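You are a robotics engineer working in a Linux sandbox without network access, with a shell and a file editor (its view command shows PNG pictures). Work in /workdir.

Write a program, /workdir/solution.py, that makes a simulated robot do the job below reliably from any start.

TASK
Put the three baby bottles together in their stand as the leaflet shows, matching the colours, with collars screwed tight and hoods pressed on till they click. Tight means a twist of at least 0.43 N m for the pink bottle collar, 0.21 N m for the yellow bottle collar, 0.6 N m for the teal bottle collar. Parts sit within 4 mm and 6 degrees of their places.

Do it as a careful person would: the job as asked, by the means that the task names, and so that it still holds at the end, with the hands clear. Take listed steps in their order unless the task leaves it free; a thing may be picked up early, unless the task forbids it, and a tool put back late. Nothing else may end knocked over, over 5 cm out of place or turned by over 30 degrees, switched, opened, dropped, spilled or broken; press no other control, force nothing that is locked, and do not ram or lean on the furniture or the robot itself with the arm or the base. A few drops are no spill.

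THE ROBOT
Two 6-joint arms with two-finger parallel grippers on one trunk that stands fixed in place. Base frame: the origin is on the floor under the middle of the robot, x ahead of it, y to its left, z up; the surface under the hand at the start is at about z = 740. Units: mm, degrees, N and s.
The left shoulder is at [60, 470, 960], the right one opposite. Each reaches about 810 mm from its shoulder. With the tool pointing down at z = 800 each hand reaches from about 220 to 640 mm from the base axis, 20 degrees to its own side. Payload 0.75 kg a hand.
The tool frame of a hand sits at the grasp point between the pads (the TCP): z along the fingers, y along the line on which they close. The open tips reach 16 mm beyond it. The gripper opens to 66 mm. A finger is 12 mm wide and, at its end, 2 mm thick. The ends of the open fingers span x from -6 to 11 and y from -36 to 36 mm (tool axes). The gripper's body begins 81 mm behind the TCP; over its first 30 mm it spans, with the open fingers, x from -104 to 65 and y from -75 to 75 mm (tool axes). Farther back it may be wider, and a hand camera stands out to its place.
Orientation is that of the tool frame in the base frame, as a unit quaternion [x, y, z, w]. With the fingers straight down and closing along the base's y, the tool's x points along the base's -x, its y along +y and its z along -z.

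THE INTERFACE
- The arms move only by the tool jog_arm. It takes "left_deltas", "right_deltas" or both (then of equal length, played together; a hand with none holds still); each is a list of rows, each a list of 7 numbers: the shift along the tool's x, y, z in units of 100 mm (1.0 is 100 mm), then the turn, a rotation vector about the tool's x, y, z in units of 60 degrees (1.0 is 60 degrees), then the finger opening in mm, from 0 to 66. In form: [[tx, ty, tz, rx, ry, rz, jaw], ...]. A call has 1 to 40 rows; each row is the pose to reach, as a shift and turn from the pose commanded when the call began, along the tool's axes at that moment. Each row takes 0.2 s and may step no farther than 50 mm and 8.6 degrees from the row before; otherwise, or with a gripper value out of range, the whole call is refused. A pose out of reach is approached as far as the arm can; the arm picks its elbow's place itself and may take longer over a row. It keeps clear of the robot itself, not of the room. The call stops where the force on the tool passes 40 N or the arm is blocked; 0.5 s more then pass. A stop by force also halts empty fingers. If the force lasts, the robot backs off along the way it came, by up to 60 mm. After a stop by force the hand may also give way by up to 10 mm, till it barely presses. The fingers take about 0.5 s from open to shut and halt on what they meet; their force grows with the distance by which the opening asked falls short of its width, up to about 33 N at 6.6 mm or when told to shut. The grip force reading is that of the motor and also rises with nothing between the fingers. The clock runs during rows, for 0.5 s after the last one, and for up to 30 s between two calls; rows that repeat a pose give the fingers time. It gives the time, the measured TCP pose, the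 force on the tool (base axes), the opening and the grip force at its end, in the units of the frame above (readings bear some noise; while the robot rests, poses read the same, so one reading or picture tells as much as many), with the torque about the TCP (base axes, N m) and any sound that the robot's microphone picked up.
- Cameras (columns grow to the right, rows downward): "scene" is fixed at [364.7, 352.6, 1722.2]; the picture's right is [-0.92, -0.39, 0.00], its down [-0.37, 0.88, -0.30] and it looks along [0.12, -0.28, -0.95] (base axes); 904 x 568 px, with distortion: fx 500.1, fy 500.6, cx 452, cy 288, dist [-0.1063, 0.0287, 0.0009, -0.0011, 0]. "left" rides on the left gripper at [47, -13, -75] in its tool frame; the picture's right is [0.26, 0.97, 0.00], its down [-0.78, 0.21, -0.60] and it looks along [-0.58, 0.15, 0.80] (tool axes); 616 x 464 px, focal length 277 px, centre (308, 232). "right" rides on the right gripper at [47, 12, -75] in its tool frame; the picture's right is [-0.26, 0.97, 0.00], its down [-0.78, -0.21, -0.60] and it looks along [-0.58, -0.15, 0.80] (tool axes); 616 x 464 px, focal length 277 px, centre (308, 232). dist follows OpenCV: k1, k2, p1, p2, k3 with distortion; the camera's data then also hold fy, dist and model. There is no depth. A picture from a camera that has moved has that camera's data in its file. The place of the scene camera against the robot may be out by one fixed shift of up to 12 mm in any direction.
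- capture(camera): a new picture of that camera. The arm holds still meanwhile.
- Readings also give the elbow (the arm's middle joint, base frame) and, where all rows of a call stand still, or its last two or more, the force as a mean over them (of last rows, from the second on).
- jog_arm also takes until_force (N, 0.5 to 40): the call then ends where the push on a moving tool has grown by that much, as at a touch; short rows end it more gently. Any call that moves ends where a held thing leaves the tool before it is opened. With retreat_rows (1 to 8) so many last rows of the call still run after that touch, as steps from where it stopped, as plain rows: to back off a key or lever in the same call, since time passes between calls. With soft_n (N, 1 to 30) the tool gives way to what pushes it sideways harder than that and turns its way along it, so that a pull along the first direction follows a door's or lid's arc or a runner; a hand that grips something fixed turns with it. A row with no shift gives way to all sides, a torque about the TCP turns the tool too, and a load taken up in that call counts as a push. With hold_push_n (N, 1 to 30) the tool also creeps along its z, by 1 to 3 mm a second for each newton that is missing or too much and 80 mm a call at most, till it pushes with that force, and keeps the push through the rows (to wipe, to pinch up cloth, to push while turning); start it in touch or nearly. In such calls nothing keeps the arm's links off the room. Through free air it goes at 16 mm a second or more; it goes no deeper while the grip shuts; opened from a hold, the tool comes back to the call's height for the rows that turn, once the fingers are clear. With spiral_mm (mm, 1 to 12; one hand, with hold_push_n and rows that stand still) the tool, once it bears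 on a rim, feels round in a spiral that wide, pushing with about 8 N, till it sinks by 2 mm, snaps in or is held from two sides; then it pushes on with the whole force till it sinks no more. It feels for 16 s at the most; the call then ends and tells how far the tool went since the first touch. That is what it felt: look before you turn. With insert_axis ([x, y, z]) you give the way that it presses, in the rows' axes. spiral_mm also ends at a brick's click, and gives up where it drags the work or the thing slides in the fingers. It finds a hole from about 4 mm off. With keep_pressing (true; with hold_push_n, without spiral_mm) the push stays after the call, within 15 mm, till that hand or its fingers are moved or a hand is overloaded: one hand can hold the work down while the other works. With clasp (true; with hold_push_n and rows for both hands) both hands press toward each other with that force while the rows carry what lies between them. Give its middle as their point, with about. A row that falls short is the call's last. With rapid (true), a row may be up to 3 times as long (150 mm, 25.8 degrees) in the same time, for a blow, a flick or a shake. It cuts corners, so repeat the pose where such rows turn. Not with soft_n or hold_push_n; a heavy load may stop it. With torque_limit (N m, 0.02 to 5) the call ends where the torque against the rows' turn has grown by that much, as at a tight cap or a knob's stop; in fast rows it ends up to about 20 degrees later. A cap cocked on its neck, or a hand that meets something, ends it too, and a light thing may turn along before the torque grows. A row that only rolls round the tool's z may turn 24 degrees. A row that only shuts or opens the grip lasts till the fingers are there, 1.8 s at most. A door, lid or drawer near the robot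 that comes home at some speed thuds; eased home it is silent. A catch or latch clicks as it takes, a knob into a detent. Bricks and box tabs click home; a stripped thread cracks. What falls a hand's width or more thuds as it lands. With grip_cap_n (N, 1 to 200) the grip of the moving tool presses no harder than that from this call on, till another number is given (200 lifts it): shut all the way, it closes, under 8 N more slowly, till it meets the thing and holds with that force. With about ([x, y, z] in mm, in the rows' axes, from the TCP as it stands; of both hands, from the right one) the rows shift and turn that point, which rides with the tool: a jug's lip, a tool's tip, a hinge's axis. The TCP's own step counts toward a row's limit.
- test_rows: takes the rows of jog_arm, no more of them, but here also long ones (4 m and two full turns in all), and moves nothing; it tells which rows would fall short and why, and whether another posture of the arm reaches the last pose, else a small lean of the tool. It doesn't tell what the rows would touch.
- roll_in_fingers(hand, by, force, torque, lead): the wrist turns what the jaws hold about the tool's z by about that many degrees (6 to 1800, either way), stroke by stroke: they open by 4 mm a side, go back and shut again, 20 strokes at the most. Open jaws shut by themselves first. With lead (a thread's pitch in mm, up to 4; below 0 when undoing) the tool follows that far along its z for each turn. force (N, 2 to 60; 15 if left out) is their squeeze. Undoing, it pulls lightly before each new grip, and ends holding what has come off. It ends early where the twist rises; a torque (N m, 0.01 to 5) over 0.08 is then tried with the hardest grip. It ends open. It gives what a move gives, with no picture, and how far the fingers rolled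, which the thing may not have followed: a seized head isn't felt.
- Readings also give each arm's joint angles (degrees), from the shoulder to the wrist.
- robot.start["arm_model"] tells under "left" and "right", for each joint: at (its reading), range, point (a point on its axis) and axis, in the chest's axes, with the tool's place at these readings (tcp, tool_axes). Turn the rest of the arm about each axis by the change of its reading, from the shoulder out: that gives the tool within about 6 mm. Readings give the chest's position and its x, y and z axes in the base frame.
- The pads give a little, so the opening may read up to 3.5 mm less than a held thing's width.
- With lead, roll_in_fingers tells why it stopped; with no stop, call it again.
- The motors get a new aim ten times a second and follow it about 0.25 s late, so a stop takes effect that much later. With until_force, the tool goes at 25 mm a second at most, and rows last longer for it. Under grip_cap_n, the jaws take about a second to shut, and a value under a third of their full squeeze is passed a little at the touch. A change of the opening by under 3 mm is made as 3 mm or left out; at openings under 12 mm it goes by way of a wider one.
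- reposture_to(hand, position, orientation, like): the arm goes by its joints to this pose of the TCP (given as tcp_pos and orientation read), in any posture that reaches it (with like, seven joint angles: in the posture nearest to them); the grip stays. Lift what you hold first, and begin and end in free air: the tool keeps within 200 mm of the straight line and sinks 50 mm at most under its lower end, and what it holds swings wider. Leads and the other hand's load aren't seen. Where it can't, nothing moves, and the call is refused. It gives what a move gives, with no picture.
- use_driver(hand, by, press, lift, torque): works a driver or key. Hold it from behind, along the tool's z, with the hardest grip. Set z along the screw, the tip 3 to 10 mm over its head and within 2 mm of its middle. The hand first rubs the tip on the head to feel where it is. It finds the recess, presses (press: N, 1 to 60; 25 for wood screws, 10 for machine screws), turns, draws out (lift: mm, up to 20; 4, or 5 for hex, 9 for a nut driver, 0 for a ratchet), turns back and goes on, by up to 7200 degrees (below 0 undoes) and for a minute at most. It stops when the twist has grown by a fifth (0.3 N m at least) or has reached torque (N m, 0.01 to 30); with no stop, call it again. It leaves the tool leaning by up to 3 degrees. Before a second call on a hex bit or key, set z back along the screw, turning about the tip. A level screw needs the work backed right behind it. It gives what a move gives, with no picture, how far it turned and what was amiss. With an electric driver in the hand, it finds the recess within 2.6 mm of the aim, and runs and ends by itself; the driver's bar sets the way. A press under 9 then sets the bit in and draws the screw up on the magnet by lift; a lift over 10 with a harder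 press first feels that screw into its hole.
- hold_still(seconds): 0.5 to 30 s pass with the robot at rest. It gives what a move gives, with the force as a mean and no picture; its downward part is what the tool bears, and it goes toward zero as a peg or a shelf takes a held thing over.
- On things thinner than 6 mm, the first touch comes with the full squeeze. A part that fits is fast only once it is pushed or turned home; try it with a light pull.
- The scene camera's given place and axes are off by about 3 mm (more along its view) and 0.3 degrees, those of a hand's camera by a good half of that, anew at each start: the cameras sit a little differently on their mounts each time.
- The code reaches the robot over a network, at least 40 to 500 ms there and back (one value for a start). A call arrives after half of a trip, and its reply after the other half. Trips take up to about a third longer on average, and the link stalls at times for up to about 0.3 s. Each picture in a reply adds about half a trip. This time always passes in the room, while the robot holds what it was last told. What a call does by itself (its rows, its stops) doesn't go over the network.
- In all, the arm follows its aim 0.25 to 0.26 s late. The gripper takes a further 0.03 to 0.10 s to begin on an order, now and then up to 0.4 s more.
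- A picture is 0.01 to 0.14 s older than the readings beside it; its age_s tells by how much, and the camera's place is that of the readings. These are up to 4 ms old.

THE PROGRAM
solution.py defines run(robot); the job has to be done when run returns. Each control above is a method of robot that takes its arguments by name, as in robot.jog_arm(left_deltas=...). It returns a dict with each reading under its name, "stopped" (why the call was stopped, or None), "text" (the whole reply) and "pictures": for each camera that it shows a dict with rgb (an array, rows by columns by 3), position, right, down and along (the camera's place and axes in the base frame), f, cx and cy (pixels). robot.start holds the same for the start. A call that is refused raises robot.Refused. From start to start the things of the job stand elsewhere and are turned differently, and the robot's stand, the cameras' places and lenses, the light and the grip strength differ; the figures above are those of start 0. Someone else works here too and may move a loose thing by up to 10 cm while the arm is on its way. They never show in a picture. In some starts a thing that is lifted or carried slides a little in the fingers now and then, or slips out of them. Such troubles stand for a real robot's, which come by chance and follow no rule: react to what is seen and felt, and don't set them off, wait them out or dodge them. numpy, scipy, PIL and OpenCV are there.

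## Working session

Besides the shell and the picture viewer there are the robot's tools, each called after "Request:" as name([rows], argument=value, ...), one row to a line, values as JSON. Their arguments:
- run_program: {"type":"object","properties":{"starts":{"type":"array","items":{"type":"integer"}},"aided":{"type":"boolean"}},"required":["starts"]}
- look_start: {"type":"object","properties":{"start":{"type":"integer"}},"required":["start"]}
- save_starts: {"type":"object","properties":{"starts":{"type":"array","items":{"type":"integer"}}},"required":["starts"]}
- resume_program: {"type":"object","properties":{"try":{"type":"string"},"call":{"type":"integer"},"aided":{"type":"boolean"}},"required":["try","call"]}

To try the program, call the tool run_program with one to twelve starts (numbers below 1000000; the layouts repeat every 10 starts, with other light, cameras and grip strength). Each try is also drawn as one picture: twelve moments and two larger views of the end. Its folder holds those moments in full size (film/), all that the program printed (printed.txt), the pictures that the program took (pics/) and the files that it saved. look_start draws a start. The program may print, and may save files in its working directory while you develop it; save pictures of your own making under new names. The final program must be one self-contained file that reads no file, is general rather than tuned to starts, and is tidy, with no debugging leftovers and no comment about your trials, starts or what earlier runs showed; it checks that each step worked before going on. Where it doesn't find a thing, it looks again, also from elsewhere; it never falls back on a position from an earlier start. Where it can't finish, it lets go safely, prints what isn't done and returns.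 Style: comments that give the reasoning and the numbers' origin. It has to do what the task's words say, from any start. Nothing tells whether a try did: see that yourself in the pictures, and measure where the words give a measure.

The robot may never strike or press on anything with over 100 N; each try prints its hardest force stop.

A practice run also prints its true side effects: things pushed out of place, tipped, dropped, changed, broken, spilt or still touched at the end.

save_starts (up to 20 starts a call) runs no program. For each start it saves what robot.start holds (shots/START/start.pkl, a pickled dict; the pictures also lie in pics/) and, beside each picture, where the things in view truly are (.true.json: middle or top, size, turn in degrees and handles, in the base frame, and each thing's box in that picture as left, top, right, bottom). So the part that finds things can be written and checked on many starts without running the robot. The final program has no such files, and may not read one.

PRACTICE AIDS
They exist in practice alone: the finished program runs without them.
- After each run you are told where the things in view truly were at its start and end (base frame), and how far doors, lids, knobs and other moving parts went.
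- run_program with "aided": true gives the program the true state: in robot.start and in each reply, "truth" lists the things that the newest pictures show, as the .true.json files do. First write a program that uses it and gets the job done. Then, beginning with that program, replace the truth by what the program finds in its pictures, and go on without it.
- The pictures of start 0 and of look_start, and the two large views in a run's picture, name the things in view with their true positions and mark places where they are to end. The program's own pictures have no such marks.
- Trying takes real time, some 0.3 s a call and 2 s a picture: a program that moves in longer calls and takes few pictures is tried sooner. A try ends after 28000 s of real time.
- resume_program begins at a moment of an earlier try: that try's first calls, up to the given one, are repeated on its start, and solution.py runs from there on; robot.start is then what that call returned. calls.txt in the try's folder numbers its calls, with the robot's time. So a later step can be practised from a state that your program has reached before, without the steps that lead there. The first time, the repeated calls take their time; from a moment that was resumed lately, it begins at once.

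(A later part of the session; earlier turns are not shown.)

```bash
cd /workdir; cat src/e_vision.py src/f_world.py
```

```text
# ------------------------------------------------------------------------------------------------------ pictures

CONTRAST = np.array([.15, 1., 1.])  # shading changes brightness far more than hue, so brightness counts little


def likeness(looks, paint):
    """1 for a pixel that looks like the paint, 0 for one that does not. Light bleaches a hue, and shade deepens it."""
    paint, chroma = LOOKS[paint], looks[..., 1:]
    strength = np.sum(chroma * paint[..., 1:], axis=-1) / (norm(paint[..., 1:]) ** 2 + 1e-6)
    nearest = paint[..., 1:] * np.clip(strength, np.clip(.35 - looks[..., 0], .15, .45), 2.2)[..., None]
    off = norm(chroma - nearest) / (.08 + .2 * norm(nearest))
    return np.exp(-.5 * (off ** 2 + (looks[..., 0] - paint[..., 0]) ** 2))


class Camera(Body):
    def __init__(self, robot, belief, name, arm=None):
        super().__init__(belief, name)
        picture = robot.start['pictures'][name]
        at, axes = arm.pose() if arm else (np.zeros(3), np.eye(3))
        view = turn(turn_vector(np.transpose([picture[key] for key in ('right', 'down', 'along')])))
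        # The stated errors of the mounts; the scene camera has a shift of up to 12 mm on top.
        self.put(arm, (picture['position'] - at) @ axes, axes.T @ view, *(([1.3, 1.3, 2.2], .15) if arm else (7., .3)))
        self.whites = []            # the table's colour in its pictures so far


class Edges:
    """Points on a thing's visible edges: in its own frame, with their normals in the picture, paints and weights."""

    def __init__(self, points, normals, inside, outside, weights):
        self.points, self.normals, self.inside, self.outside, self.weights = points, normals, inside, outside, weights


class View:
    """One picture, with the means to fit the models of things to it."""
    BORDER = 60                     # room for what straightening the lens pushes outward

    def __init__(self, camera, picture, solids):
        self.camera, self.solids = camera, solids
        rgb, self.valid = picture['rgb'], np.ones(picture['rgb'].shape[:2], np.uint8)
        self.focal = np.array([picture['f'], picture.get('fy', picture['f'])])
        self.centre = np.array([picture['cx'], picture['cy']]) - .5
        if picture.get('dist') is not None:
            lens = lambda centre: np.r_[np.c_[np.diag(self.focal), centre], [[0, 0, 1]]]
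            maps = cv2.initUndistortRectifyMap(lens(self.centre), np.array(picture['dist']), None,
                                               lens(self.centre + self.BORDER),
                                               tuple(n + 2 * self.BORDER for n in rgb.shape[1::-1]), cv2.CV_32FC1)
            rgb, self.valid = cv2.remap(rgb, *maps, cv2.INTER_CUBIC), cv2.remap(self.valid, *maps, cv2.INTER_NEAREST)
            self.centre = self.centre + self.BORDER
        self.valid = cv2.erode(self.valid, np.ones((11, 11)), borderType=cv2.BORDER_CONSTANT, borderValue=0)
        self.rgb = cv2.GaussianBlur(rgb.astype(np.float32), (0, 0), .7)
        self.refresh()
        # 200 is a well lit table; the 12 keeps the grain of dark pixels from passing for colour.
        logs = np.log((self.rgb * (200 / self.white()).astype(np.float32) + 12) / 212)
        self.looks = np.dstack([logs.mean(2), logs[..., 0] - logs[..., 1], logs[..., 2] - logs[..., 1]])

    def refresh(self):
        self.eye, self.axes = self.camera.pose()
        self.scene = self.solids()

    def white(self):
        """The bare table's colour, which takes out the camera's cast and exposure."""
        pixels = np.mgrid[8:self.rgb.shape[1]:16, 8:self.rgb.shape[0]:16].reshape(2, -1).T
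        depth, paint, _ = self.trace(pixels)
        spots = self.eye + self.rays(pixels) * np.minimum(depth, 1e4)[:, None]
        near = (spots[:, 0] > 200) & (spots[:, 0] < 680) & (abs(spots[:, 1]) < 500)
        colours = self.sample(self.rgb, pixels)[(paint == PAINT['table']) & near & self.shows(pixels)]
        if len(colours) > 100 or not self.camera.whites:
            colours = colours if len(colours) > 10 else self.rgb.reshape(-1, 3)
            self.camera.whites.append(np.median(colours[colours.sum(1) >= np.median(colours.sum(1))], axis=0) * .96)
        return np.median(self.camera.whites[-7:], axis=0)

    def project(self, points):
        local = (points - self.eye) @ self.axes
        return local[..., :2] / np.maximum(local[..., 2:], 5) * self.focal + self.centre

    def rays(self, pixels):
        return unit(np.c_[(pixels - self.centre) / self.focal, np.ones(len(pixels))]) @ self.axes.T

    def shows(self, pixels):
        return self.sample(self.valid, pixels, cv2.INTER_NEAREST) > 0

    @staticmethod
    def sample(image, pixels, how=cv2.INTER_LINEAR):
        grid = np.asarray(pixels, np.float32).reshape((-1,) + pixels.shape[-2:])
        values = cv2.remap(image, grid, None, how, borderMode=cv2.BORDER_REPLICATE)
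        return values.reshape(pixels.shape[:-1] + image.shape[2:])

    def trace(self, pixels, instead=None):
        """Depth, paint and owner of what the model has at these pixels; `instead` is a solid in another place."""
        rays = self.rays(pixels)
        depth, paint = np.full(len(rays), np.inf), np.full(len(rays), PAINT['table'])
        owners = np.full(len(rays), None)
        scene = [solid for solid in self.scene if solid[3] is not instead[3]] + [instead] if instead else self.scene
        for shape, at, axes, owner in scene:
            middle = at + axes @ shape.middle - self.eye
            near = np.flatnonzero(middle @ middle - np.maximum(rays @ middle, 0) ** 2 < shape.radius ** 2)
            if len(near):
                far, skin = shape.hit((self.eye - at) @ axes, rays[near] @ axes)
                first = far < depth[near]
                depth[near[first]], paint[near[first]], owners[near[first]] = far[first], skin[first], owner
        return depth, paint, owners

    def edges(self, thing, at, axes):
        """The edges that the thing would show at this pose, or None."""
        parts, squash = [], thing.shape.squash
        for points, steps, inside, outside, counts in thing.shape.edges((self.eye - at) @ axes / squash):
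            k = np.broadcast_to(counts, len(points))
            parts.append((points[k] * squash, steps[k] * squash,
                          np.full(k.sum(), PAINT[inside]), np.full(k.sum(), PAINT.get(outside, BEHIND))))
        local, steps, inside, outside = map(np.concatenate, zip(*parts))
        points = at + local @ axes.T
        pixels = self.project(points)
        keep = ((points - self.eye) @ self.axes[:, 2] > 20) & self.shows(pixels)
        if keep.sum() < 4:
            return None
        local, steps, inside, outside, points, pixels = (a[keep] for a in (local, steps, inside, outside, points, pixels))
        along = (self.project(points + .1 * steps @ axes.T) - pixels) * 10
        normals = unit(along[:, ::-1] * [-1, 1])
        traced = self.trace(np.vstack([pixels, pixels - 2 * normals, pixels + 2.5 * normals]),
                            (thing.shape, at, axes, thing))
        depth, paint, owners = (a.reshape(3, -1) for a in traced)
        behind = depth - norm(points - self.eye)
        keep = ((behind[0] > -3) & (owners[1] == thing) & (paint[1] == inside)
                & np.where(outside == BEHIND, behind[2] > -3, (paint[2] == outside) & (owners[2] == thing)))
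        # A point counts by the stretch of edge it stands for, and by the contrast to be expected there.
        contrast = np.sqrt((LOOKS[inside] - LOOKS[paint[2]]) ** 2 @ CONTRAST)
        weights = np.minimum(norm(along) / 4, 1.5) * np.minimum(contrast / .3, 1)
        weights[(inside == PAINT['glass']) & (outside == BEHIND)] *= .4
        keep &= contrast > .05
        return Edges(*(a[keep] for a in (local, normals, inside, paint[2], weights))) if keep.sum() > 3 else None

    def response(self, edges, pixels, reach=2.):
        """For pixels[edge point, place]: from 0 to 1, how like the expected edge the picture is there."""
        step = reach * edges.normals[:, None]
        inner, outer = self.sample(self.looks, pixels - step), self.sample(self.looks, pixels + step)
        expected = LOOKS[edges.inside] - LOOKS[edges.outside]
        probe = expected * CONTRAST / (expected ** 2 @ CONTRAST)[:, None]
        share = ((inner - outer) @ probe[:, :, None])[..., 0]
        share = np.where(edges.inside[:, None] == PAINT['glass'], abs(share), share)    # glass is lighter or darker
        return np.clip(3 * share - .2, 0, 1) * np.minimum(1.5 * likeness(inner, edges.inside[:, None]), 1)

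    def slopes(self, points, middle):
        """Pixels per shift of, and turn about, `middle`: [point, pixel axis, 6]."""
        local = (points - self.eye) @ self.axes
        shift = (self.axes.T[:2] - (local[:, :2] / local[:, 2:])[..., None] * self.axes[:, 2])
        shift = shift * (self.focal / local[:, 2:])[..., None]
        return np.concatenate([shift, np.cross((points - middle)[:, None], shift)], axis=2)

    def scatter(self, edges, at, axes, middle, root):
        """Tries poses drawn from the doubt (root @ root.T), and narrows down on the best. Gives its twist."""
        some = slice(None, None, 1 + len(edges.points) // 90)
        few = Edges(*(a[some] for a in vars(edges).values()))
        points = at + few.points @ axes.T
        pixels, slopes = self.project(points), self.slopes(points, middle) @ root
        best, spread, random = np.zeros(6), 1.3 * np.eye(6), np.random.default_rng(0)
        for _ in range(5):
            blur = np.sqrt(np.mean(norm(slopes @ spread) ** 2))
            if blur < 1:
                break
            tries = best + random.normal(size=(int(np.clip(30 * blur ** 2, 150, 2500)), 6)) @ spread.T
            tries[0] = best
            found = self.response(few, pixels[:, None] + (slopes @ tries.T).swapaxes(1, 2), np.clip(blur / 4, 2, 4))
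            order = np.argsort(.01 * norm(tries) ** 2 - few.weights @ found / few.weights.sum())
            best = tries[order[0]]
            spread = np.linalg.cholesky(.3 * np.cov(tries[order[:12]].T) + .06 * spread @ spread.T)
        return root @ best

    def snap(self, edges, pixels, reach):
        """Looks along each normal for the edge. Gives where it is and how sure that is."""
        steps = np.arange(-reach - 1, reach + 1.01, .5)
        line = pixels[:, None] + steps[:, None] * edges.normals[:, None]
        colours = self.sample(self.rgb, line)
        sharp, like = norm(colours[:, 2:] - colours[:, :-2]), self.response(edges, line[:, 1:-1])
        peaks = (sharp[:, 1:-1] >= sharp[:, :-2]) & (sharp[:, 1:-1] >= sharp[:, 2:])
        merit = peaks * (np.sqrt(sharp) * like)[:, 1:-1] * np.exp(-.5 * (steps[2:-2] / reach) ** 2)
        rows, k = np.arange(len(pixels)), merit.argmax(1) + 1
        a, b, c = (sharp[rows, k + i] for i in (-1, 0, 1))
        place = steps[k + 1] + np.clip(.25 * (a - c) / np.minimum(a - 2 * b + c, -1e-3), -.5, .5)
        return pixels + place[:, None] * edges.normals, like[rows, k] * np.minimum(b / 6, 1) * (merit.max(1) > 0)

    def misses(self, fit, at, axes):
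        return np.sum((fit.pixels - self.project(at + fit.points @ axes.T)) * fit.normals, axis=1)

    def evidence(self, fit, at, axes, middle):
        """Information matrix and vector of a fit on the thing's twist about `middle`."""
        slopes = np.sum(self.slopes(at + fit.points @ axes.T, middle) * fit.normals[..., None], axis=1)
        weighted = slopes.T * fit.trust
        return weighted @ slopes, weighted @ self.misses(fit, at, axes)

    def vagueness(self, thing, middle):
        """What no number of edge points can average out: the model's errors and a third of a pixel."""
        sigma = np.hypot(thing.shape.vagueness, norm(middle - self.eye) / self.focal[0] / 3)
        return np.diag(np.repeat([sigma, sigma / thing.shape.radius], 3) ** 2)

    def fit(self, thing, at, axes, doubt):
        """Fits the thing near a pose; `doubt` is the covariance of a twist about its middle. None if it is hidden."""
        middle = at + axes @ thing.shape.middle
        moved = lambda twist: (middle + twist[:3] + turn(twist[3:]) @ (at - middle), turn(twist[3:]) @ axes)
        doubt = doubt + self.vagueness(thing, middle)
        fit = self.edges(thing, at, axes)
        if not fit:
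            return None
        twist = self.scatter(fit, at, axes, middle, np.linalg.cholesky(doubt))
        for reach in (4, 3, 2):
            fit = self.edges(thing, *moved(twist)) if reach != 3 and twist.any() else fit
            if not fit:
                return None
            here, turned = moved(twist)
            fit.pixels, fit.sure = self.snap(fit, self.project(here + fit.points @ turned.T), reach)
            for _ in range(2):
                # An edge point is good to a third of the reach; those that stray farther are weighted down.
                misses, slack = self.misses(fit, *moved(twist)), reach / 3
                fit.trust = fit.weights * fit.sure / (slack + misses ** 2 / (4 * slack)) ** 2
                matrix, vector = self.evidence(fit, *moved(twist), middle + twist[:3])
                twist = np.linalg.solve(np.eye(6) + doubt @ matrix, doubt @ (vector + matrix @ twist))
        # Glass alone is no proof: only the band tells one bottle from another.
        telling = fit.weights * ((fit.inside != PAINT['glass']) | (fit.outside == PAINT.get(thing.paint)))
        fit.thing, fit.pose, fit.extent = thing, moved(twist), 4 * telling.sum()
        shown = fit.sure / (1 + (misses / 1.8) ** 4)
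        fit.quality = min(weights @ shown / (weights.sum() + 1e-6) for weights in (telling, fit.weights))
        fit.surprise = np.sqrt(twist @ np.linalg.solve(doubt, twist))
        return fit

    def fill(self, fit):
        """How far the picture has the thing's own colour within the outline; this tells a hood from a collar."""
        thing, (at, axes) = fit.thing, fit.pose
        corners = self.project(at + thing.shape.corners @ axes.T)
        pixels = corners.min(0) + np.ptp(corners, axis=0) * np.mgrid[:1:24j, :1:24j].reshape(2, -1).T
        _, paint, owners = self.trace(pixels, (thing.shape, at, axes, thing))
        own = (owners == thing) & (paint == PAINT[thing.paint]) & self.shows(pixels)
        like = likeness(self.sample(self.looks, pixels), PAINT[thing.paint])[own]
        return np.minimum(2.5 * like, 1).sum() / (own.sum() + 1e-6)

    def spots(self, paint, height, size):
        """Likely places of a patch of a paint and size at a height, as (position, yaw), the best first."""
        cell, corner = 4., np.array([180., -620.])
        grid = np.mgrid[:170, :310].transpose(1, 2, 0) * cell + corner
        points = np.dstack([grid, np.full(grid.shape[:2], height)])
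        pixels = self.project(points)
        seen = self.shows(pixels) & ((points - self.eye) @ self.axes[:, 2] > 20)
        looks = self.sample(self.looks, pixels)
        plan = seen * likeness(looks, PAINT[paint]) * (1 - likeness(looks, PAINT['table']))
        span = int(norm(np.array(size)) / 2 / cell) + 5
        offsets = np.mgrid[-span:span + 1, -span:span + 1].transpose(1, 2, 0) * cell
        yaws, scores = np.arange(0, 180, 5 if size[0] != size[1] else 180) * DEG, []
        for yaw in yaws:
            out = (abs(offsets @ about_z(yaw)[:2, :2]) - np.array(size) / 2).max(2)
            patch, border = (out < 0) & (out > -25), (out > 4) & (out < 16)
            scores.append(cv2.filter2D(plan, -1, patch / patch.sum() - border / border.sum()))
        score, yaw = np.max(scores, axis=0), yaws[np.argmax(scores, axis=0)]
        peaks = np.argwhere((score == cv2.dilate(score, np.ones((11, 11)))) & (score > .04) & seen)
        return [(points[i, j], yaw[i, j]) for i, j in sorted(peaks, key=lambda p: -score[tuple(p)])]


# --------------------------------------------------------------------------------------------------------- things

class Thing(Body):
    # For a first search: the height and size of the patch of its paint that each kind shows from above.
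    PATCHES = dict(tray=(10, (170, 260)), stand=(36, STAND_SIZE[:2]), bottle=(77, (36, 36)), teat=(12, (30, 30)),
                   collar=(15, (44, 44)), hood=(25, (44, 44)))

    def __init__(self, belief, kind, paint):
        shape = Tray() if kind == 'tray' else Stand() if kind == 'stand' else part_shape(kind, paint)
        super().__init__(belief, f'{paint} {kind}' if paint in COLOURS else kind, shape, paint)
        self.kind, self.part = kind, isinstance(shape, Turned)
        self.skin = shape.skin(10)
        self.known = self.seen = self.missed = False


class World:
    """The arms, the cameras and the things, kept up to date from pictures."""
    GOOD = .6                       # the share of a thing's expected edges that a picture must show
    SURPRISE = 6.                   # sigmas by which a fit may differ from what was believed

    def __init__(self, robot):
        self.robot, self.belief = robot, Belief()
        self.left, self.right = self.arms = [Arm(robot, self.belief, name) for name in ('left', 'right')]
        for arm in self.arms:
            arm.camera = Camera(robot, self.belief, arm.name, arm)
        self.overhead = Camera(robot, self.belief, 'scene')
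        self.trays = [Thing(self.belief, 'tray', 'tray') for _ in range(2)]
        self.stand = Thing(self.belief, 'stand', 'wood')
        self.collars, self.hoods, self.bottles = ({colour: Thing(self.belief, kind, colour) for colour in COLOURS}
                                                  for kind in ('collar', 'hood', 'bottle'))
        self.teats = [Thing(self.belief, 'teat', 'amber') for _ in COLOURS]
        self.labels = np.zeros((3, 3))
        self.things = [member for member in self.belief.members if isinstance(member, Thing)]

    def solids(self):
        room = [(shape, np.zeros(3), np.eye(3), shape) for shape in (TABLE, PLATFORM)]
        return (room + [(thing.shape, *thing.pose(), thing) for thing in self.things if thing.known]
                + self.left.solids() + self.right.solids())

    def floor(self, point):
        """The height of what a loose part stands on there."""
        for tray in self.trays:
            at, axes = tray.pose()
            if tray.known and (abs((point - at) @ axes) < Tray.HALF)[:2].all():
                return TABLE_Z + TRAY_FLOOR
        return TABLE_Z

    def photograph(self, camera):
        return View(camera, self.robot.capture(camera=camera.name)['pictures'][camera.name], self.solids)

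    def relative(self, view, thing):
        """The thing's middle, and how the errors twist the thing about it as seen from the camera."""
        at, axes = thing.pose()
        middle = at + axes @ thing.shape.middle
        return middle, thing.motion(middle) - view.camera.motion(middle)

    def update(self, view, things):
        """Corrects the belief by those of the things that the picture shows where expected. Gives all fits.

        The largest go first, and each narrows the search for the next. The update is worked out anew from the
        same start each time, as the first corrections are too large to be linear.
        """
        belief, fits, taken = self.belief, {}, []
        prior, total = belief.cov, np.zeros(len(belief.cov))
        extents = {thing: edges.weights.sum() for thing in things for edges in [view.edges(thing, *thing.pose())] if edges}
        queue = sorted(extents, key=lambda thing: (thing.name != 'finger', -extents[thing]))
        again = []
        while queue:
            thing = queue.pop(0)
            jac = self.relative(view, thing)[1]
            doubt = jac @ belief.cov @ jac.T
            fit = fits[thing] = view.fit(thing, *thing.pose(), doubt)
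            if not fit:
                continue
            fit.good = fit.extent > 24 and fit.quality > self.GOOD and fit.surprise < self.SURPRISE
            if not fit.good:
                if thing not in again and len(taken) < len(extents) // 2:
                    again.append(thing)
                    queue.append(thing)
                continue
            taken.append(fit)
            for _ in range(2 if len(taken) < 5 else 1):
                matrix, vector = np.zeros_like(prior), np.zeros_like(total)
                for other in taken:
                    middle, jac = self.relative(view, other.thing)
                    own, pull = view.evidence(other, *other.thing.pose(), middle)
                    blunt = np.linalg.inv(np.eye(6) + own @ view.vagueness(other.thing, middle))
                    matrix += jac.T @ blunt @ own @ jac
                    vector += jac.T @ blunt @ pull
                cov = np.linalg.solve(np.eye(len(prior)) + prior @ matrix, prior)
                step = cov @ (vector + matrix @ total) - total
                belief.cov, total = (cov + cov.T) / 2, total + step
                belief.nudge(step)
                view.refresh()
        return {thing: fit for thing, fit in fits.items() if fit}

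    def candidates(self, view, thing):
        """Fits of a loose thing at the likely places all over the picture."""
        height, size = thing.PATCHES[thing.kind]
        tries = 8 if thing.kind == 'teat' else 4
        for spot, yaw in view.spots(thing.paint, TABLE_Z + height, size):
            owner = view.trace(view.project(spot[None]))[2][0]
            if thing.kind == 'bottle':
                spot = spot + 20 * unit((spot - view.eye) * [1, 1, 0])      # the band shows on the near side
            at = np.r_[spot[:2], self.floor(spot) if thing.part else TABLE_Z]
            if self.taken(thing, at) or thing.part and owner not in (None, TABLE, thing, *self.trays):
                continue
            fit = view.fit(thing, at, about_z(yaw), np.diag(np.r_[7, 7, 1, np.array([.3, .3, 3]) * DEG] ** 2))
            if fit and fit.extent > 30 and fit.quality > self.GOOD:
                fit.quality *= view.fill(fit) if thing.part else 1
                if fit.quality > self.GOOD:
                    yield fit
            tries -= 1
            if not tries:
                return

    def taken(self, thing, at):
        return any(norm((at - other.point())[:2]) < (30 if thing.part else 100) for other in self.things
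                   if other.known and other is not thing and other.part == thing.part)

    def search(self, view, things):
        """Finds what it can of these loose things. Where two would fit one place, the better fit has it."""
        found = {}
        for fit in sorted((fit for thing in things for fit in self.candidates(view, thing)), key=lambda f: -f.quality):
            thing, (at, axes) = fit.thing, fit.pose
            if thing not in found and not self.taken(thing, at):
                at[2] = self.floor(at) if thing.part else TABLE_Z
                thing.put(None, at, about_z(heading(axes[:, 0])), (10, 10, .2), (.05, .05, 0 if thing.part else 3))
                thing.known, found[thing] = True, fit
        view.refresh()
        self.update(view, found)
        return found

    def read_labels(self, view):
        """Adds up how much of each colour the stand's sides show at each well."""
        at, axes = self.stand.pose()
        side = np.sign(axes[:, 1] @ (view.eye - at))
        patch = np.mgrid[-24:25:6, :1, 12:25:4].reshape(3, -1).T + [0, side * STAND_SIZE[1] / 2, 0]
        pixels = view.project(at + (self.stand.shape.wells[:, None] + patch) @ axes.T)
        _, paint, owners = (a.reshape(pixels.shape[:2]) for a in view.trace(pixels.reshape(-1, 2)))
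        seen = view.shows(pixels) & (owners == self.stand) & (paint == PAINT['dark wood'])
        looks = view.sample(view.looks, pixels)
        for k, colour in enumerate(COLOURS):
            self.labels[:, k] += np.mean(seen * likeness(looks, PAINT[colour]), axis=1)

    def study(self, camera):
        """Updates all that a new picture shows, and searches it for loose things that are not where they were."""
        view = self.photograph(camera)
        known = [thing for thing in self.things if thing.known]
        fingers = camera.parent.fingers if camera.parent and camera.parent.gap > 40 else []
        view.fits = self.update(view, fingers + known)
        for thing in known:
            fit = view.fits.get(thing)
            if fit and not fit.good and fit.extent > 60:
                # Perhaps it has slid in the fingers, or been nudged.
                doubt = np.diag(np.repeat([6, 6 * DEG if thing.parent else DEG], 3) ** 2)
                fit = view.fit(thing, *thing.pose(), doubt)
                if fit and fit.extent > 60 and fit.quality > self.GOOD + .15:
                    thing.loosen(*((6, 6) if thing.parent else ((6, 6, 0), (0, 0, 0 if thing.part else 3))))
                    view.fits |= self.update(view, [thing])
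                thing.missed |= not view.fits[thing].good
            thing.seen |= thing in view.fits and view.fits[thing].good
        for part in (False, True):
            lost = [thing for thing in self.things if thing.part == part and not thing.parent
                    and (thing.missed and not thing.seen or not thing.known)]
            for thing, fit in self.search(view, lost).items():
                thing.seen, view.fits[thing] = True, fit
        if self.stand.seen and camera.parent:
            self.read_labels(view)
        return view

    def look(self, *cameras):
        for thing in self.things:
            thing.seen = thing.missed = False
        return [self.study(camera) for camera in cameras]
```

```bash
cd /workdir; cat src/g_moves.py src/h_job.py
```

```text
# --------------------------------------------------------------------------------------------------------- moving

class Mover(World):
    """Moves that keep clear of all that is known."""
    FAR = 40.                       # clearances are not worked out beyond this
    MARGIN = 18.                    # on the way: the arm cuts corners and sags by up to a centimetre

    def other(self, arm):
        return self.left if arm is self.right else self.right

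    def room(self, points, ignore=(), radii=0.):
        """For points[pose, point]: each pose's clearance from the solids."""
        least = np.full(points.shape[:2], self.FAR) + radii
        for shape, at, axes, owner in self.solids():
            if owner not in ignore:
                near = norm(points - (at + axes @ shape.middle)) - shape.radius < least
                if near.any():
                    least[near] = np.minimum(least[near], shape.distance((points[near] - at) @ axes))
        return (least - radii).min(1)

    def clearance(self, arm, postures, jaw=None, ignore=(), load=True):
        half = np.array([0, (max(arm.jaw, arm.gap) if jaw is None else jaw) / 2, 0])
        skin = [arm.skins[0], arm.skins[1] - half, arm.skins[2] + half]
        if arm.held and load:
            skin.append(arm.held.at + arm.held.skin @ arm.held.axes.T)
        tcp, axes, joints, _ = arm.chain(postures)
        hand = tcp[:, None] + np.vstack(skin) @ axes.swapaxes(1, 2)
        forearm = joints[:, 2:3] + np.linspace(0, 1, 9)[:, None] * (joints[:, 4:5] - joints[:, 2:3])
        radii = np.r_[np.zeros(hand.shape[1]), np.full(9, 42.)]
        return self.room(np.hstack([hand, forearm]) + arm.shift, (arm, *arm.fingers, arm.held, *ignore), radii)

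    def raised(self, arm, q, height):
        """The posture so much higher, drawn back toward the shoulder as far as the reach demands."""
        tcp, axes = arm.pose(q)
        back = np.outer(np.arange(0, 200, 10), about_z(q[0])[:, 0])
        postures = arm.inverse(tcp + height * UP - back, axes)
        return postures[np.argmax(arm.allows(postures))]

    def route(self, arm, stops):
        """Joint lines through these postures. Where the wrist bends through straight, it does so unrolled."""
        path = [stops[0][None]]
        for a, b in zip(stops, stops[1:]):
            if a[4] * b[4] < 0:
                middle = a + a[4] / (a[4] - b[4]) * (b - a)
                for bend in np.sign([a[4], b[4]]) * 12 * DEG:
                    path.append(arm.sweep(path[-1][-1], np.r_[middle[:3], 0, bend, middle[3] + middle[5]]))
            path += [arm.sweep(path[-1][-1], b), b[None]]
        return np.vstack(path[1:])

    def travel(self, arm, goal):
        """Goes to a posture by the lowest route that is clear."""
        start = arm.q
        ends = self.clearance(arm, np.array([start, goal]))
        routes = [[]]
        for height in (30, 60, 100, 150):
            up, over = self.raised(arm, start, height), self.raised(arm, goal, height)
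            routes += [[up], [over], [up, over]]
        routes += [[up, self.rest(arm), over]]
        for vias in routes:
            if np.isnan(vias).any():
                continue
            path = self.route(arm, [start, *vias, goal])
            apart = norm(arm.pose(path)[0][:, None] - arm.pose(np.array([start, goal]))[0])
            if (self.clearance(arm, path) > np.minimum((ends + .25 * apart).min(1) - 1, self.MARGIN)).all():
                return self.go(arm, path)
        raise Failed(f'the {arm.name} arm has no clear way')

    def go(self, arm, path, free=True):
        if not arm.allows(path, 0).all():
            raise Failed(f'the {arm.name} arm cannot reach')
        stopped = arm.follow(path, free)
        if stopped:
            raise Failed(f'the {arm.name} arm was stopped: {stopped}')

    def shift(self, arm, tcp, axes=None, step=12., within=np.inf):
        """A short straight move; made again while friction leaves the hand farther off than `within`."""
        axes = arm.pose()[1] if axes is None else axes
        for _ in range(3):
            self.go(arm, arm.line(arm.q, tcp, axes, step))
            if norm(arm.pose()[0] - tcp) < within:
                break

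    def rest(self, arm):
        """High beside the trays, out of the scene camera's way."""
        point = arm.shoulder + [240, 30 * np.sign(arm.shoulder[1]), 60]
        return arm.inverse(point, pointing(arm.bearing(point), 0))

    def park(self, arm):
        if abs(arm.q - self.rest(arm)).max() > 8 * DEG:
            self.travel(arm, self.rest(arm))

    def inspect(self, arm, target, yaw, tilt, distance, lowest=930.):
        """Brings the hand's camera to look at a point, as nearly from this heading, tilt and distance as it can."""
        offs = np.mgrid[-60:61:15, -30:21:10, -60:91:30].reshape(3, -1).T
        offs = offs[np.argsort(norm(offs / [20, 12, 50]), kind='stable')]
        axes = pointing(yaw + offs[:, 0] * DEG, tilt + offs[:, 1] * DEG)
        # The fingers hide the lower half of the picture; the middle of the upper half is 14 degrees off their line.
        tcp = target - (axes @ (arm.camera.at + np.outer(distance + offs[:, 2], unit(np.array([-.25, 0, 1]))))[..., None])[..., 0]
        postures = arm.inverse(tcp, axes)
        for q in postures[arm.allows(postures, 6 * DEG) & (tcp[:, 2] > lowest) & (self.strain(postures) < 3)]:
            if self.clearance(arm, q[None], 66)[0] > 30:
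                arm.jaw = arm.jaw if arm.held else 66.
                return self.travel(arm, q)
        raise Failed(f'the {arm.name} arm finds no place to look from')

    @staticmethod
    def strain(q):
        """A cost for postures that are hard to steer: elbow nearly straight or shut, wrist nearly straight or rolled."""
        q = abs(np.nan_to_num(q)) / DEG
        return (np.maximum(50 - q[..., 2], 0) ** 2 / 300 + np.maximum(q[..., 2] - 125, 0) / 3
                + np.maximum(25 - q[..., 4], 0) / 4 + np.maximum(q[..., 3] - 55, 0) / 8)

    def choose(self, arm, tcp, axes, cost, way, jaw, ignore=(), least=2., wanted=10.):
        """Index and cost of the best pose among many, or None and inf. `way` are offsets that must be clear too."""
        postures = arm.inverse(tcp[:, None] + way, axes[:, None])
        smooth = abs(np.diff(np.nan_to_num(postures), axis=1)).max((1, 2)) < 40 * DEG
        cost = np.where(arm.allows(postures).all(1) & smooth, cost + self.strain(postures).max(1), np.inf)
        best, best_cost = None, np.inf
        for i in np.argsort(cost):
            if cost[i] >= best_cost:
                break
            room = self.clearance(arm, postures[i], jaw, ignore, load=False).min()
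            if room > least and cost[i] + max(wanted - room, 0) / 2 < best_cost:
                best, best_cost = i, cost[i] + max(wanted - room, 0) / 2
        return best, best_cost


# -------------------------------------------------------------------------------------------------------- the job

TIGHT = dict(pink=.43, yellow=.21, teal=.6)     # N m, from the task


class Handling:
    """How a kind of part is taken and put in its seat."""

    def __init__(self, pad, height, width, jaw, force, gaps, tilts, seat, stages):
        self.pad = np.array([3.5, 0, pad])      # the point between the pads that goes on the part's axis ...
        self.height, self.width = height, width # ... this far above its base, where it is so wide
        self.jaw, self.force, self.gaps = jaw, force, gaps      # opening before, squeeze, openings of a sound hold
        self.tilts = np.radians(tilts)          # of the hand, the best first; tilting lengthens the reach
        self.seat = seat                        # height of its base above the base of what it goes on
        self.stages = stages                    # heights above the seat at which it is lined up by eye


HANDLING = dict(bottle=Handling(0, 80, 54, 66, 30, (48, 56), (20, 30, 40, 50), WELL_FLOOR, (55, 33, 12)),
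                teat=Handling(10, 18.5, 25.2, 48, 10, (10, 34), (20, 30, 10, 40), 111, (30, 12, 3)),
                collar=Handling(10, 9.5, 47.4, 64, 15, (42, 49), (25, 32, 18, 40), 113, (52, 14, 3.5)),
                hood=Handling(4, 24, 45.2, 64, 8, (38, 48), (25, 32, 18, 40), 14, (44, 13, 8.5)))


class Job(Mover):
    def __init__(self, robot):
        super().__init__(robot)
        self.wells = {}             # colour: middle of its well's floor, in the stand's frame

    # ------------------------------------------------------------------------------------------------ the survey

    def survey(self):
        """Finds everything. The views from the hands also teach each arm its errors."""
        for arm in self.arms:
            self.park(arm)
        self.look(self.overhead)
        for swing, tilt in ((35, 30), (10, 40), (55, 20)):
            for arm in self.arms:
                side = np.sign(arm.shoulder[1])
                ahead = np.r_[arm.shoulder[:2] + [450, -200 * side], TABLE_Z]
                tray = min((tray.point() for tray in self.trays if tray.known), key=lambda p: norm(p - ahead), default=ahead)
                stand = self.stand.point() if self.stand.known else ahead * [1, 0, 1]
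                for target, off in ((tray, -swing), (tray, swing), (stand, swing / 2)):
                    self.inspect(arm, target + 30 * UP, arm.bearing(target) + side * off * DEG, tilt * DEG, 340)
                    self.look(arm.camera)
                self.park(arm)
            orders = sorted(permutations(range(3)), key=lambda order: -self.labels[order, range(3)].sum())
            best, second = (self.labels[order, range(3)].sum() for order in orders[:2])
            missing = [thing.name for thing in self.things if not thing.known and thing.kind != 'tray']
            missing += ['labels on the stand'] * int(best - second < .5)
            if not missing:
                self.wells = dict(zip(COLOURS, self.stand.shape.wells[list(orders[0])]))
                return
        raise Failed('could not find: ' + ', '.join(missing))

    # ------------------------------------------------------------------------------------------------- the stand

    def holding(self, well, normal, ignore):
        """The pose from which the right hand moves in to hold the bottle in a well, just above the stand; or None."""
        off = np.radians([0, -8, 8, -16, 16])
        axes = pointing(normal + off, 80 * DEG)
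        tcp = well + 63 * UP - 3 * axes[..., 2]
        way = np.linspace(0, 1, 5)[:, None] * (35 * UP - 70 * axes[:, None, :, 2])
        i, _ = self.choose(self.right, tcp, axes, abs(off) * 5, way, 66, ignore, 1., 8.)
        return None if i is None else (tcp[i] + way[i, -1], axes[i])

    def normal(self, axes):
        """The heading across the stand, away from the right arm."""
        return heading(axes[:, 1] * np.sign(axes[1, 1]))

    def workable(self, at, axes, spare=0.):
        """Whether, with the stand there, the left hand can stand upright over each well and the right can hold."""
        wells = at + self.stand.shape.wells @ axes.T
        if norm((wells - self.left.shoulder)[:, :2]).max() > 560 - spare:       # its reach above a teat is 575
            return False
        if norm((wells - self.right.shoulder)[:, :2]).max() > 675 - spare:      # for collars, at a tilt of 32 degrees
            return False
        ignore = (self.stand, self.left, *self.left.fingers, *self.collars.values(), *self.bottles.values(), *self.teats)
        return all(self.holding(well, self.normal(axes), ignore) for well in wells)

    def drags(self, end):
        """Ways to slide the stand to where it can be worked on, as its positions and axes along them.

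        The end nearer the left arm leads toward the robot and the rest trails, which takes the least twist.
        """
        at, axes = self.stand.pose()
        lead, t = end * [1, 1, 0], np.linspace(0, 1, 46)
        rim = self.stand.skin[self.stand.skin[:, 2] < 15]
        ignore = (TABLE, self.stand, *self.arms, *self.left.fingers, *self.right.fingers)
        offs = np.mgrid[-20:61:20, -40:101:20, -30:21:10].reshape(3, -1).T
        for dx, dy, yaw in offs[np.argsort(norm(offs / [20, 20, 10]), kind='stable')]:
            # A row that points at the robot, a little left of the middle, is as near as can be to both shoulders.
            goal = np.array([345 + dx, 90 + dy, TABLE_Z])
            swing = wrap(np.pi + (yaw - 10) * DEG - heading(axes @ lead))
            last = about_z(swing) @ axes
            if self.room((goal + rim @ last.T)[None], ignore)[0] < 10 or not self.workable(goal, last, 15):
                continue
            for power, bulge in ((1, 0), (.7, 0), (1.5, 0), (1, 40), (1, -40), (1.5, 40), (.7, -40)):
                turned = about_z(swing * (t ** power if power >= 1 else 1 - (1 - t) ** (1 / power))) @ axes
                a, b = at + axes @ lead, goal + last @ lead
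                ats = a + np.outer(t, b - a) + np.outer(4 * t * (1 - t) * bulge, unit(np.cross(UP, b - a))) - turned @ lead
                room = self.room(ats[:, None] + rim @ turned.swapaxes(1, 2), ignore)
                if (room > np.minimum(room[0] - 3 + 15 * t, 12)).all():
                    yield ats, turned

    def bring_stand(self):
        """Slides the empty stand within reach of both hands, by the wall of an end well."""
        arm, stand = self.left, self.stand
        for _ in range(4):
            if self.workable(*stand.pose()):
                return
            at, axes = stand.pose()
            end = min(stand.shape.wells[::2], key=lambda well: norm(at + axes @ well - arm.shoulder))
            walls = [end + unit(end) * 37.5, end + [0, 35, 0], end - [0, 35, 0]]    # middles of its three thin walls
            grips = [(wall + 27 * UP - local @ [3.5, 0, 8], local, tilt)
                     for wall in walls for side in (1, -1) for tilt in (0, 15, 30)
                     for local in [pointing(heading(wall - end) + side * np.pi / 2, tilt * DEG)]]
            for ats, turned in islice(self.drags(end), 12):
                best, best_cost = None, np.inf
                for point, local, tilt in grips:
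                    path = arm.inverse(ats + turned @ point, turned @ local)
                    above = arm.inverse(ats[::45] + turned[::45] @ point + 50 * UP, turned[::45] @ local)
                    cost = self.strain(path).max() + tilt / 15
                    if (cost < best_cost and arm.allows(np.vstack([path, above]), 8 * DEG).all()
                            and abs(np.diff(path, axis=0)).max() < 10 * DEG
                            and self.clearance(arm, np.vstack([path[::3], above]), 40, [stand]).min() > 5):
                        best, best_cost = (point, local, above[0]), cost
                if best:
                    break
            else:
                raise Failed('there is no way to bring the stand within reach of both hands')
            point, local, above = best
            arm.jaw = 42.
            self.travel(arm, above)
            self.look(arm.camera)
            now, now_axes = stand.pose()
            if not stand.seen or norm(now - at) > 8:
                continue
            self.shift(arm, now + now_axes @ point, now_axes @ local, 8., within=2.)
            arm.grip(0)
            if 10 < arm.gap < 22:
                self.go(arm, arm.inverse(ats + turned @ point + np.outer(np.linspace(1, 0, 46), now - at), turned @ local))
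                stand.put(None, ats[-1], turned[-1], (6, 6, .2), (.05, .05, 4), ats[-1] + turned[-1] @ point)
            arm.grip(36)
            self.shift(arm, arm.pose()[0] + 50 * UP)
            self.inspect(arm, stand.point(30), arm.bearing(stand.point()), 20 * DEG, 280)
            self.look(arm.camera, self.overhead)
        raise Failed('the stand could not be brought within reach of both hands')

    def watch(self, arm):
        """Has the idle hand's camera look on from its own side."""
        at, axes = self.stand.pose()
        yaw = self.normal(axes) + (np.pi if arm is self.left else 0)
        self.inspect(arm, at + 140 * UP, yaw + wrap(arm.bearing(at) - yaw) / 2, 45 * DEG, 340, 900)

    # ---------------------------------------------------------------------------------------- taking and putting

    def placing(self, arm, how, seat, axes, grip, ignore):
        """The best of many tool axes for putting a part, whose base is at `grip` in the tool's frame, on a seat."""
        off = wrap(heading(axes[..., 2]) - arm.bearing(seat))
        return self.choose(arm, seat - axes @ grip, axes, abs(off) * 2, np.outer([0, 15, how.stages[0]], UP),
                           how.jaw, ignore, 2., 12.)

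    def plan_grip(self, arm, thing, seat):
        """Tool axes for taking a standing part, such that it can also be put on its seat; None if there are none."""
        how, offs = HANDLING[thing.kind], np.arange(-90, 91, 15) * DEG
        best, best_cost = None, np.inf
        for rank, tilt in enumerate(how.tilts):
            if rank >= best_cost:
                break
            axes = pointing(arm.bearing(thing.point()) + offs, tilt)
            back = -axes[:, None, :, 2] * np.linspace(0, self.back_off(thing), 4)[:, None]
            way = np.concatenate([back[:, ::-1], np.tile(np.outer([15, 35], UP), (len(offs), 1, 1))], axis=1)
            i, cost = self.choose(arm, thing.point(how.height) - axes @ how.pad, axes, abs(offs) * 2 + rank, way,
                                  how.jaw, [thing], .5, 8.)
            if cost < best_cost:
                grip = how.pad - how.height * axes[i, 2]
                cost += self.placing(arm, how, seat, pointing(arm.bearing(seat) + offs, tilt), grip, [thing])[1]
                if cost < best_cost:
                    best, best_cost = axes[i], cost
        return best, best_cost

    @staticmethod
    def back_off(thing):
        """From where the open fingers are well clear of a part, and the camera sees all of it."""
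        return thing.shape.height - HANDLING[thing.kind].height + 45

    def take(self, arm, thing, seat):
        how = HANDLING[thing.kind]
        axes, _ = self.plan_grip(arm, thing, seat)
        if axes is None:
            raise Failed(f'the {thing.name} cannot be reached')
        target = lambda: thing.point(how.height) - axes @ how.pad
        planned, arm.jaw = target(), how.jaw
        self.travel(arm, arm.inverse(planned - self.back_off(thing) * axes[:, 2], axes))
        self.look(arm.camera)
        if not thing.seen or norm(target() - planned) > 8:
            raise Failed(f'the {thing.name} is not where it was')
        self.shift(arm, target() - 20 * axes[:, 2], axes)
        self.look(arm.camera)
        if thing.missed or norm(target() - planned) > 8:
            raise Failed(f'the {thing.name} is not where it was')
        self.shift(arm, target(), axes, 6., within=2.2)
        arm.grip(0, how.force)
        if not how.gaps[0] < arm.gap < how.gaps[1]:
            raise Failed(f'the {thing.name} is not in the fingers')
        tcp, axes = arm.pose()
        at, lean = (thing.point() - tcp) @ axes, thing.pose()[1][:, 2] @ axes
        arm.held = thing.put(arm, at * [1, 0, 1], about_y(np.arctan2(lean[0], lean[2])), (1.5, .5, 1.5), (1, 2, 1),
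                             np.zeros(3))
        thing.shape.squash[1] = min((arm.gap + 1.3) / how.width, 1)      # the pads give by 1.3 mm
        self.shift(arm, tcp + 35 * UP, step=8.)

    def line_up(self, arm, seat, height, axes):
        """The tool's pose, near these axes, that has the held part so high above its seat and parallel to it."""
        at, up = seat()
        axes = turn(np.cross(axes @ arm.held.axes[:, 2], up)) @ axes
        return at + height * up - axes @ arm.held.at, axes

    def put(self, arm, base, at):
        """Puts the held part on `base`, with its own base at `at` in that one's frame."""
        thing = arm.held
        how, cameras = HANDLING[thing.kind], (arm.camera, self.other(arm).camera)
        seat = lambda: (base.point() + base.pose()[1] @ at, base.pose()[1][:, 2])
        tilt = np.arccos(-thing.axes[2, 2])
        axes = pointing(arm.bearing(seat()[0]) + np.arange(-90, 91, 15) * DEG, tilt)
        i, _ = self.placing(arm, how, seat()[0], axes, thing.at, [])
        if i is None:
            raise Failed(f'the seat of the {thing.name} cannot be reached')
        axes = axes[i]
        self.travel(arm, arm.inverse(*self.line_up(arm, seat, how.stages[0], axes)))
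        thing.loosen((1, .2, 1), (.3, 2, .3), np.zeros(3))
        self.look(*cameras)
        if not thing.seen:
            raise Failed(f'the {thing.name} is not in the fingers')
        offset = lambda: thing.point() - seat()[0]
        for _ in range(8):
            self.shift(arm, *self.line_up(arm, seat, how.stages[1], axes), 6., within=3.)
            self.look(*cameras)
            if norm(offset()[:2]) > 3:
                continue
            stalls = 0
            while stalls < 2 and offset()[2] > 1:
                height = offset()[2]
                self.go(arm, arm.line(arm.q, *self.line_up(arm, seat, max(height - 6, -1), axes), 3.), free=False)
                stalls = stalls + 1 if height - offset()[2] < 2 else 0
            thing.loosen((.7, .1, .7), (.2, 2, .2), np.zeros(3))
            self.look(*cameras)
            if offset()[2] < how.stages[2] and thing.pose()[1][2, 2] > np.cos(6 * DEG):
                break
        else:
            raise Failed(f'the {thing.name} does not go in')
        self.release(arm, how.jaw)
        thing.put(base, at, np.eye(3), (1, 1, 2), (2, 2, 0))
        self.shift(arm, arm.pose()[0] - self.back_off(thing) * arm.pose()[1][:, 2])
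        self.look(*cameras)
        if not thing.seen or norm(thing.at - at) > 4 or thing.axes[2, 2] < np.cos(6 * DEG):
            raise Failed(f'the {thing.name} is not seated')

    def release(self, arm, jaw):
        arm.grip(jaw)
        arm.held.shape.squash[1], arm.held = 1, None

    def fit_parts(self, arm, seats):
        """Puts parts on their seats, the handiest first. `seats` is {part: (base, position in its frame)}."""
        self.watch(self.other(arm))
        point = lambda thing: seats[thing][0].point() + seats[thing][0].pose()[1] @ seats[thing][1]
        while seats:
            thing = min(seats, key=lambda thing: self.plan_grip(arm, thing, point(thing))[1])
            self.take(arm, thing, point(thing))
            self.put(arm, *seats.pop(thing))

    # ---------------------------------------------------------------------------------------- screwing, pressing

    def tighten(self, colour):
        left, right, bottle, collar = self.left, self.right, self.bottles[colour], self.collars[colour]
        axes = pointing(left.bearing(collar.point()) + 130 * DEG, 0)
        left.jaw, right.jaw = 62., 66.
        self.travel(left, left.inverse(collar.point(66), axes))
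        hold = self.holding(bottle.point(-WELL_FLOOR), self.normal(self.stand.pose()[1]), [])
        if not hold:
            raise Failed(f'the {bottle.name} cannot be held')
        self.travel(right, right.inverse(*hold))
        self.look(right.camera)
        self.shift(right, bottle.point(57) - 3 * hold[1][:, 2], hold[1], 8., within=1.5)
        right.grip(0)
        if not 48 < right.gap < 56:
            raise Failed(f'the {bottle.name} is not held')
        self.stand.loosen((1.5, 1.5, 0), (0, 0, .5))
        bottle.loosen(.3, 1)
        goal, peak, wary = 1.2 * TIGHT[colour] + .08, 0., 0
        for _ in range(8):
            self.look(left.camera, right.camera)
            self.shift(left, collar.point(17), axes, 8., within=1.2)
            left.grip(0)
            if not 42 < left.gap < 49:
                raise Failed(f'the {collar.name} is not in the fingers')
            while left.read[5] < 148 * DEG and peak < goal:
                if wary:
                    left.roll(1.5 * DEG, 1.5 * DEG)
                    wary = 10 if left.torque[2] > .15 else wary - 1
                elif left.roll(min(152 * DEG - left.read[5], 190 * DEG), 5 * DEG, torque_limit=.12):
                    wary = 10
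                peak = max(peak, left.torque[2])
            left.grip(62)
            collar.loosen((.3, .3, 1.5), .5)
            if peak >= goal:
                break
            left.roll(-130 * DEG - left.read[5], 20 * DEG)
        else:
            raise Failed(f'the {collar.name} does not come tight')
        self.shift(left, collar.point(70))
        right.grip(66)
        self.stand.loosen((1.5, 1.5, 0), (0, 0, .5))
        bottle.loosen(.3, 1)
        collar.loosen((.3, .3, 1.5), .5)
        self.look(left.camera, right.camera)
        self.shift(right, *hold)

    def press(self, colour):
        arm, hood = self.left, self.hoods[colour]
        axes = pointing(arm.bearing(hood.point()), 8 * DEG)
        over = lambda height: hood.point(hood.shape.height + height) - axes @ [3.7, 0, 16.3]
        arm.jaw = 12.
        self.travel(arm, arm.inverse(over(25), axes))
        self.look(arm.camera, self.right.camera)
        self.shift(arm, over(6), axes, 6., within=1.2)
        arm.heard = ''
        self.go(arm, arm.line(arm.q, over(-3), axes, 3.), free=False)
        aim, start, push = arm.aim, over(0), np.zeros(3)
        while 'snap' not in arm.heard and arm.force[2] < 35 and push[2] > -60:
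            push += np.r_[.5 * (start - arm.pose()[0])[:2], -3]
            if arm.command(np.array([aim + push @ arm.jacobian(arm.q)[:3] / arm.STIFFNESS] * 2)):
                break
        arm.command(np.linspace(arm.aim, aim, 6)[1:])
        self.shift(arm, over(30), axes)
        if 'snap' not in arm.heard:
            raise Failed(f'the {hood.name} did not click')

    def run(self):
        self.survey()
        self.bring_stand()
        self.fit_parts(self.left, {self.bottles[c]: (self.stand, self.wells[c] + WELL_FLOOR * UP) for c in COLOURS})
        self.fit_parts(self.left, {teat: (self.bottles[c], 111 * UP) for teat, c in zip(self.teats, COLOURS)})
        self.fit_parts(self.right, {self.collars[c]: (self.bottles[c], 113 * UP) for c in COLOURS})
        self.park(self.right)
        for colour in COLOURS:
            self.tighten(colour)
        self.fit_parts(self.right, {self.hoods[c]: (self.collars[c], 14 * UP) for c in COLOURS})
        self.watch(self.right)
        for colour in COLOURS:
            self.press(colour)
        for arm in self.arms:
            self.park(arm)


def run(robot):
    try:
        Job(robot).run()
    except Failed as reason:
        print('Not done:', reason)
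```

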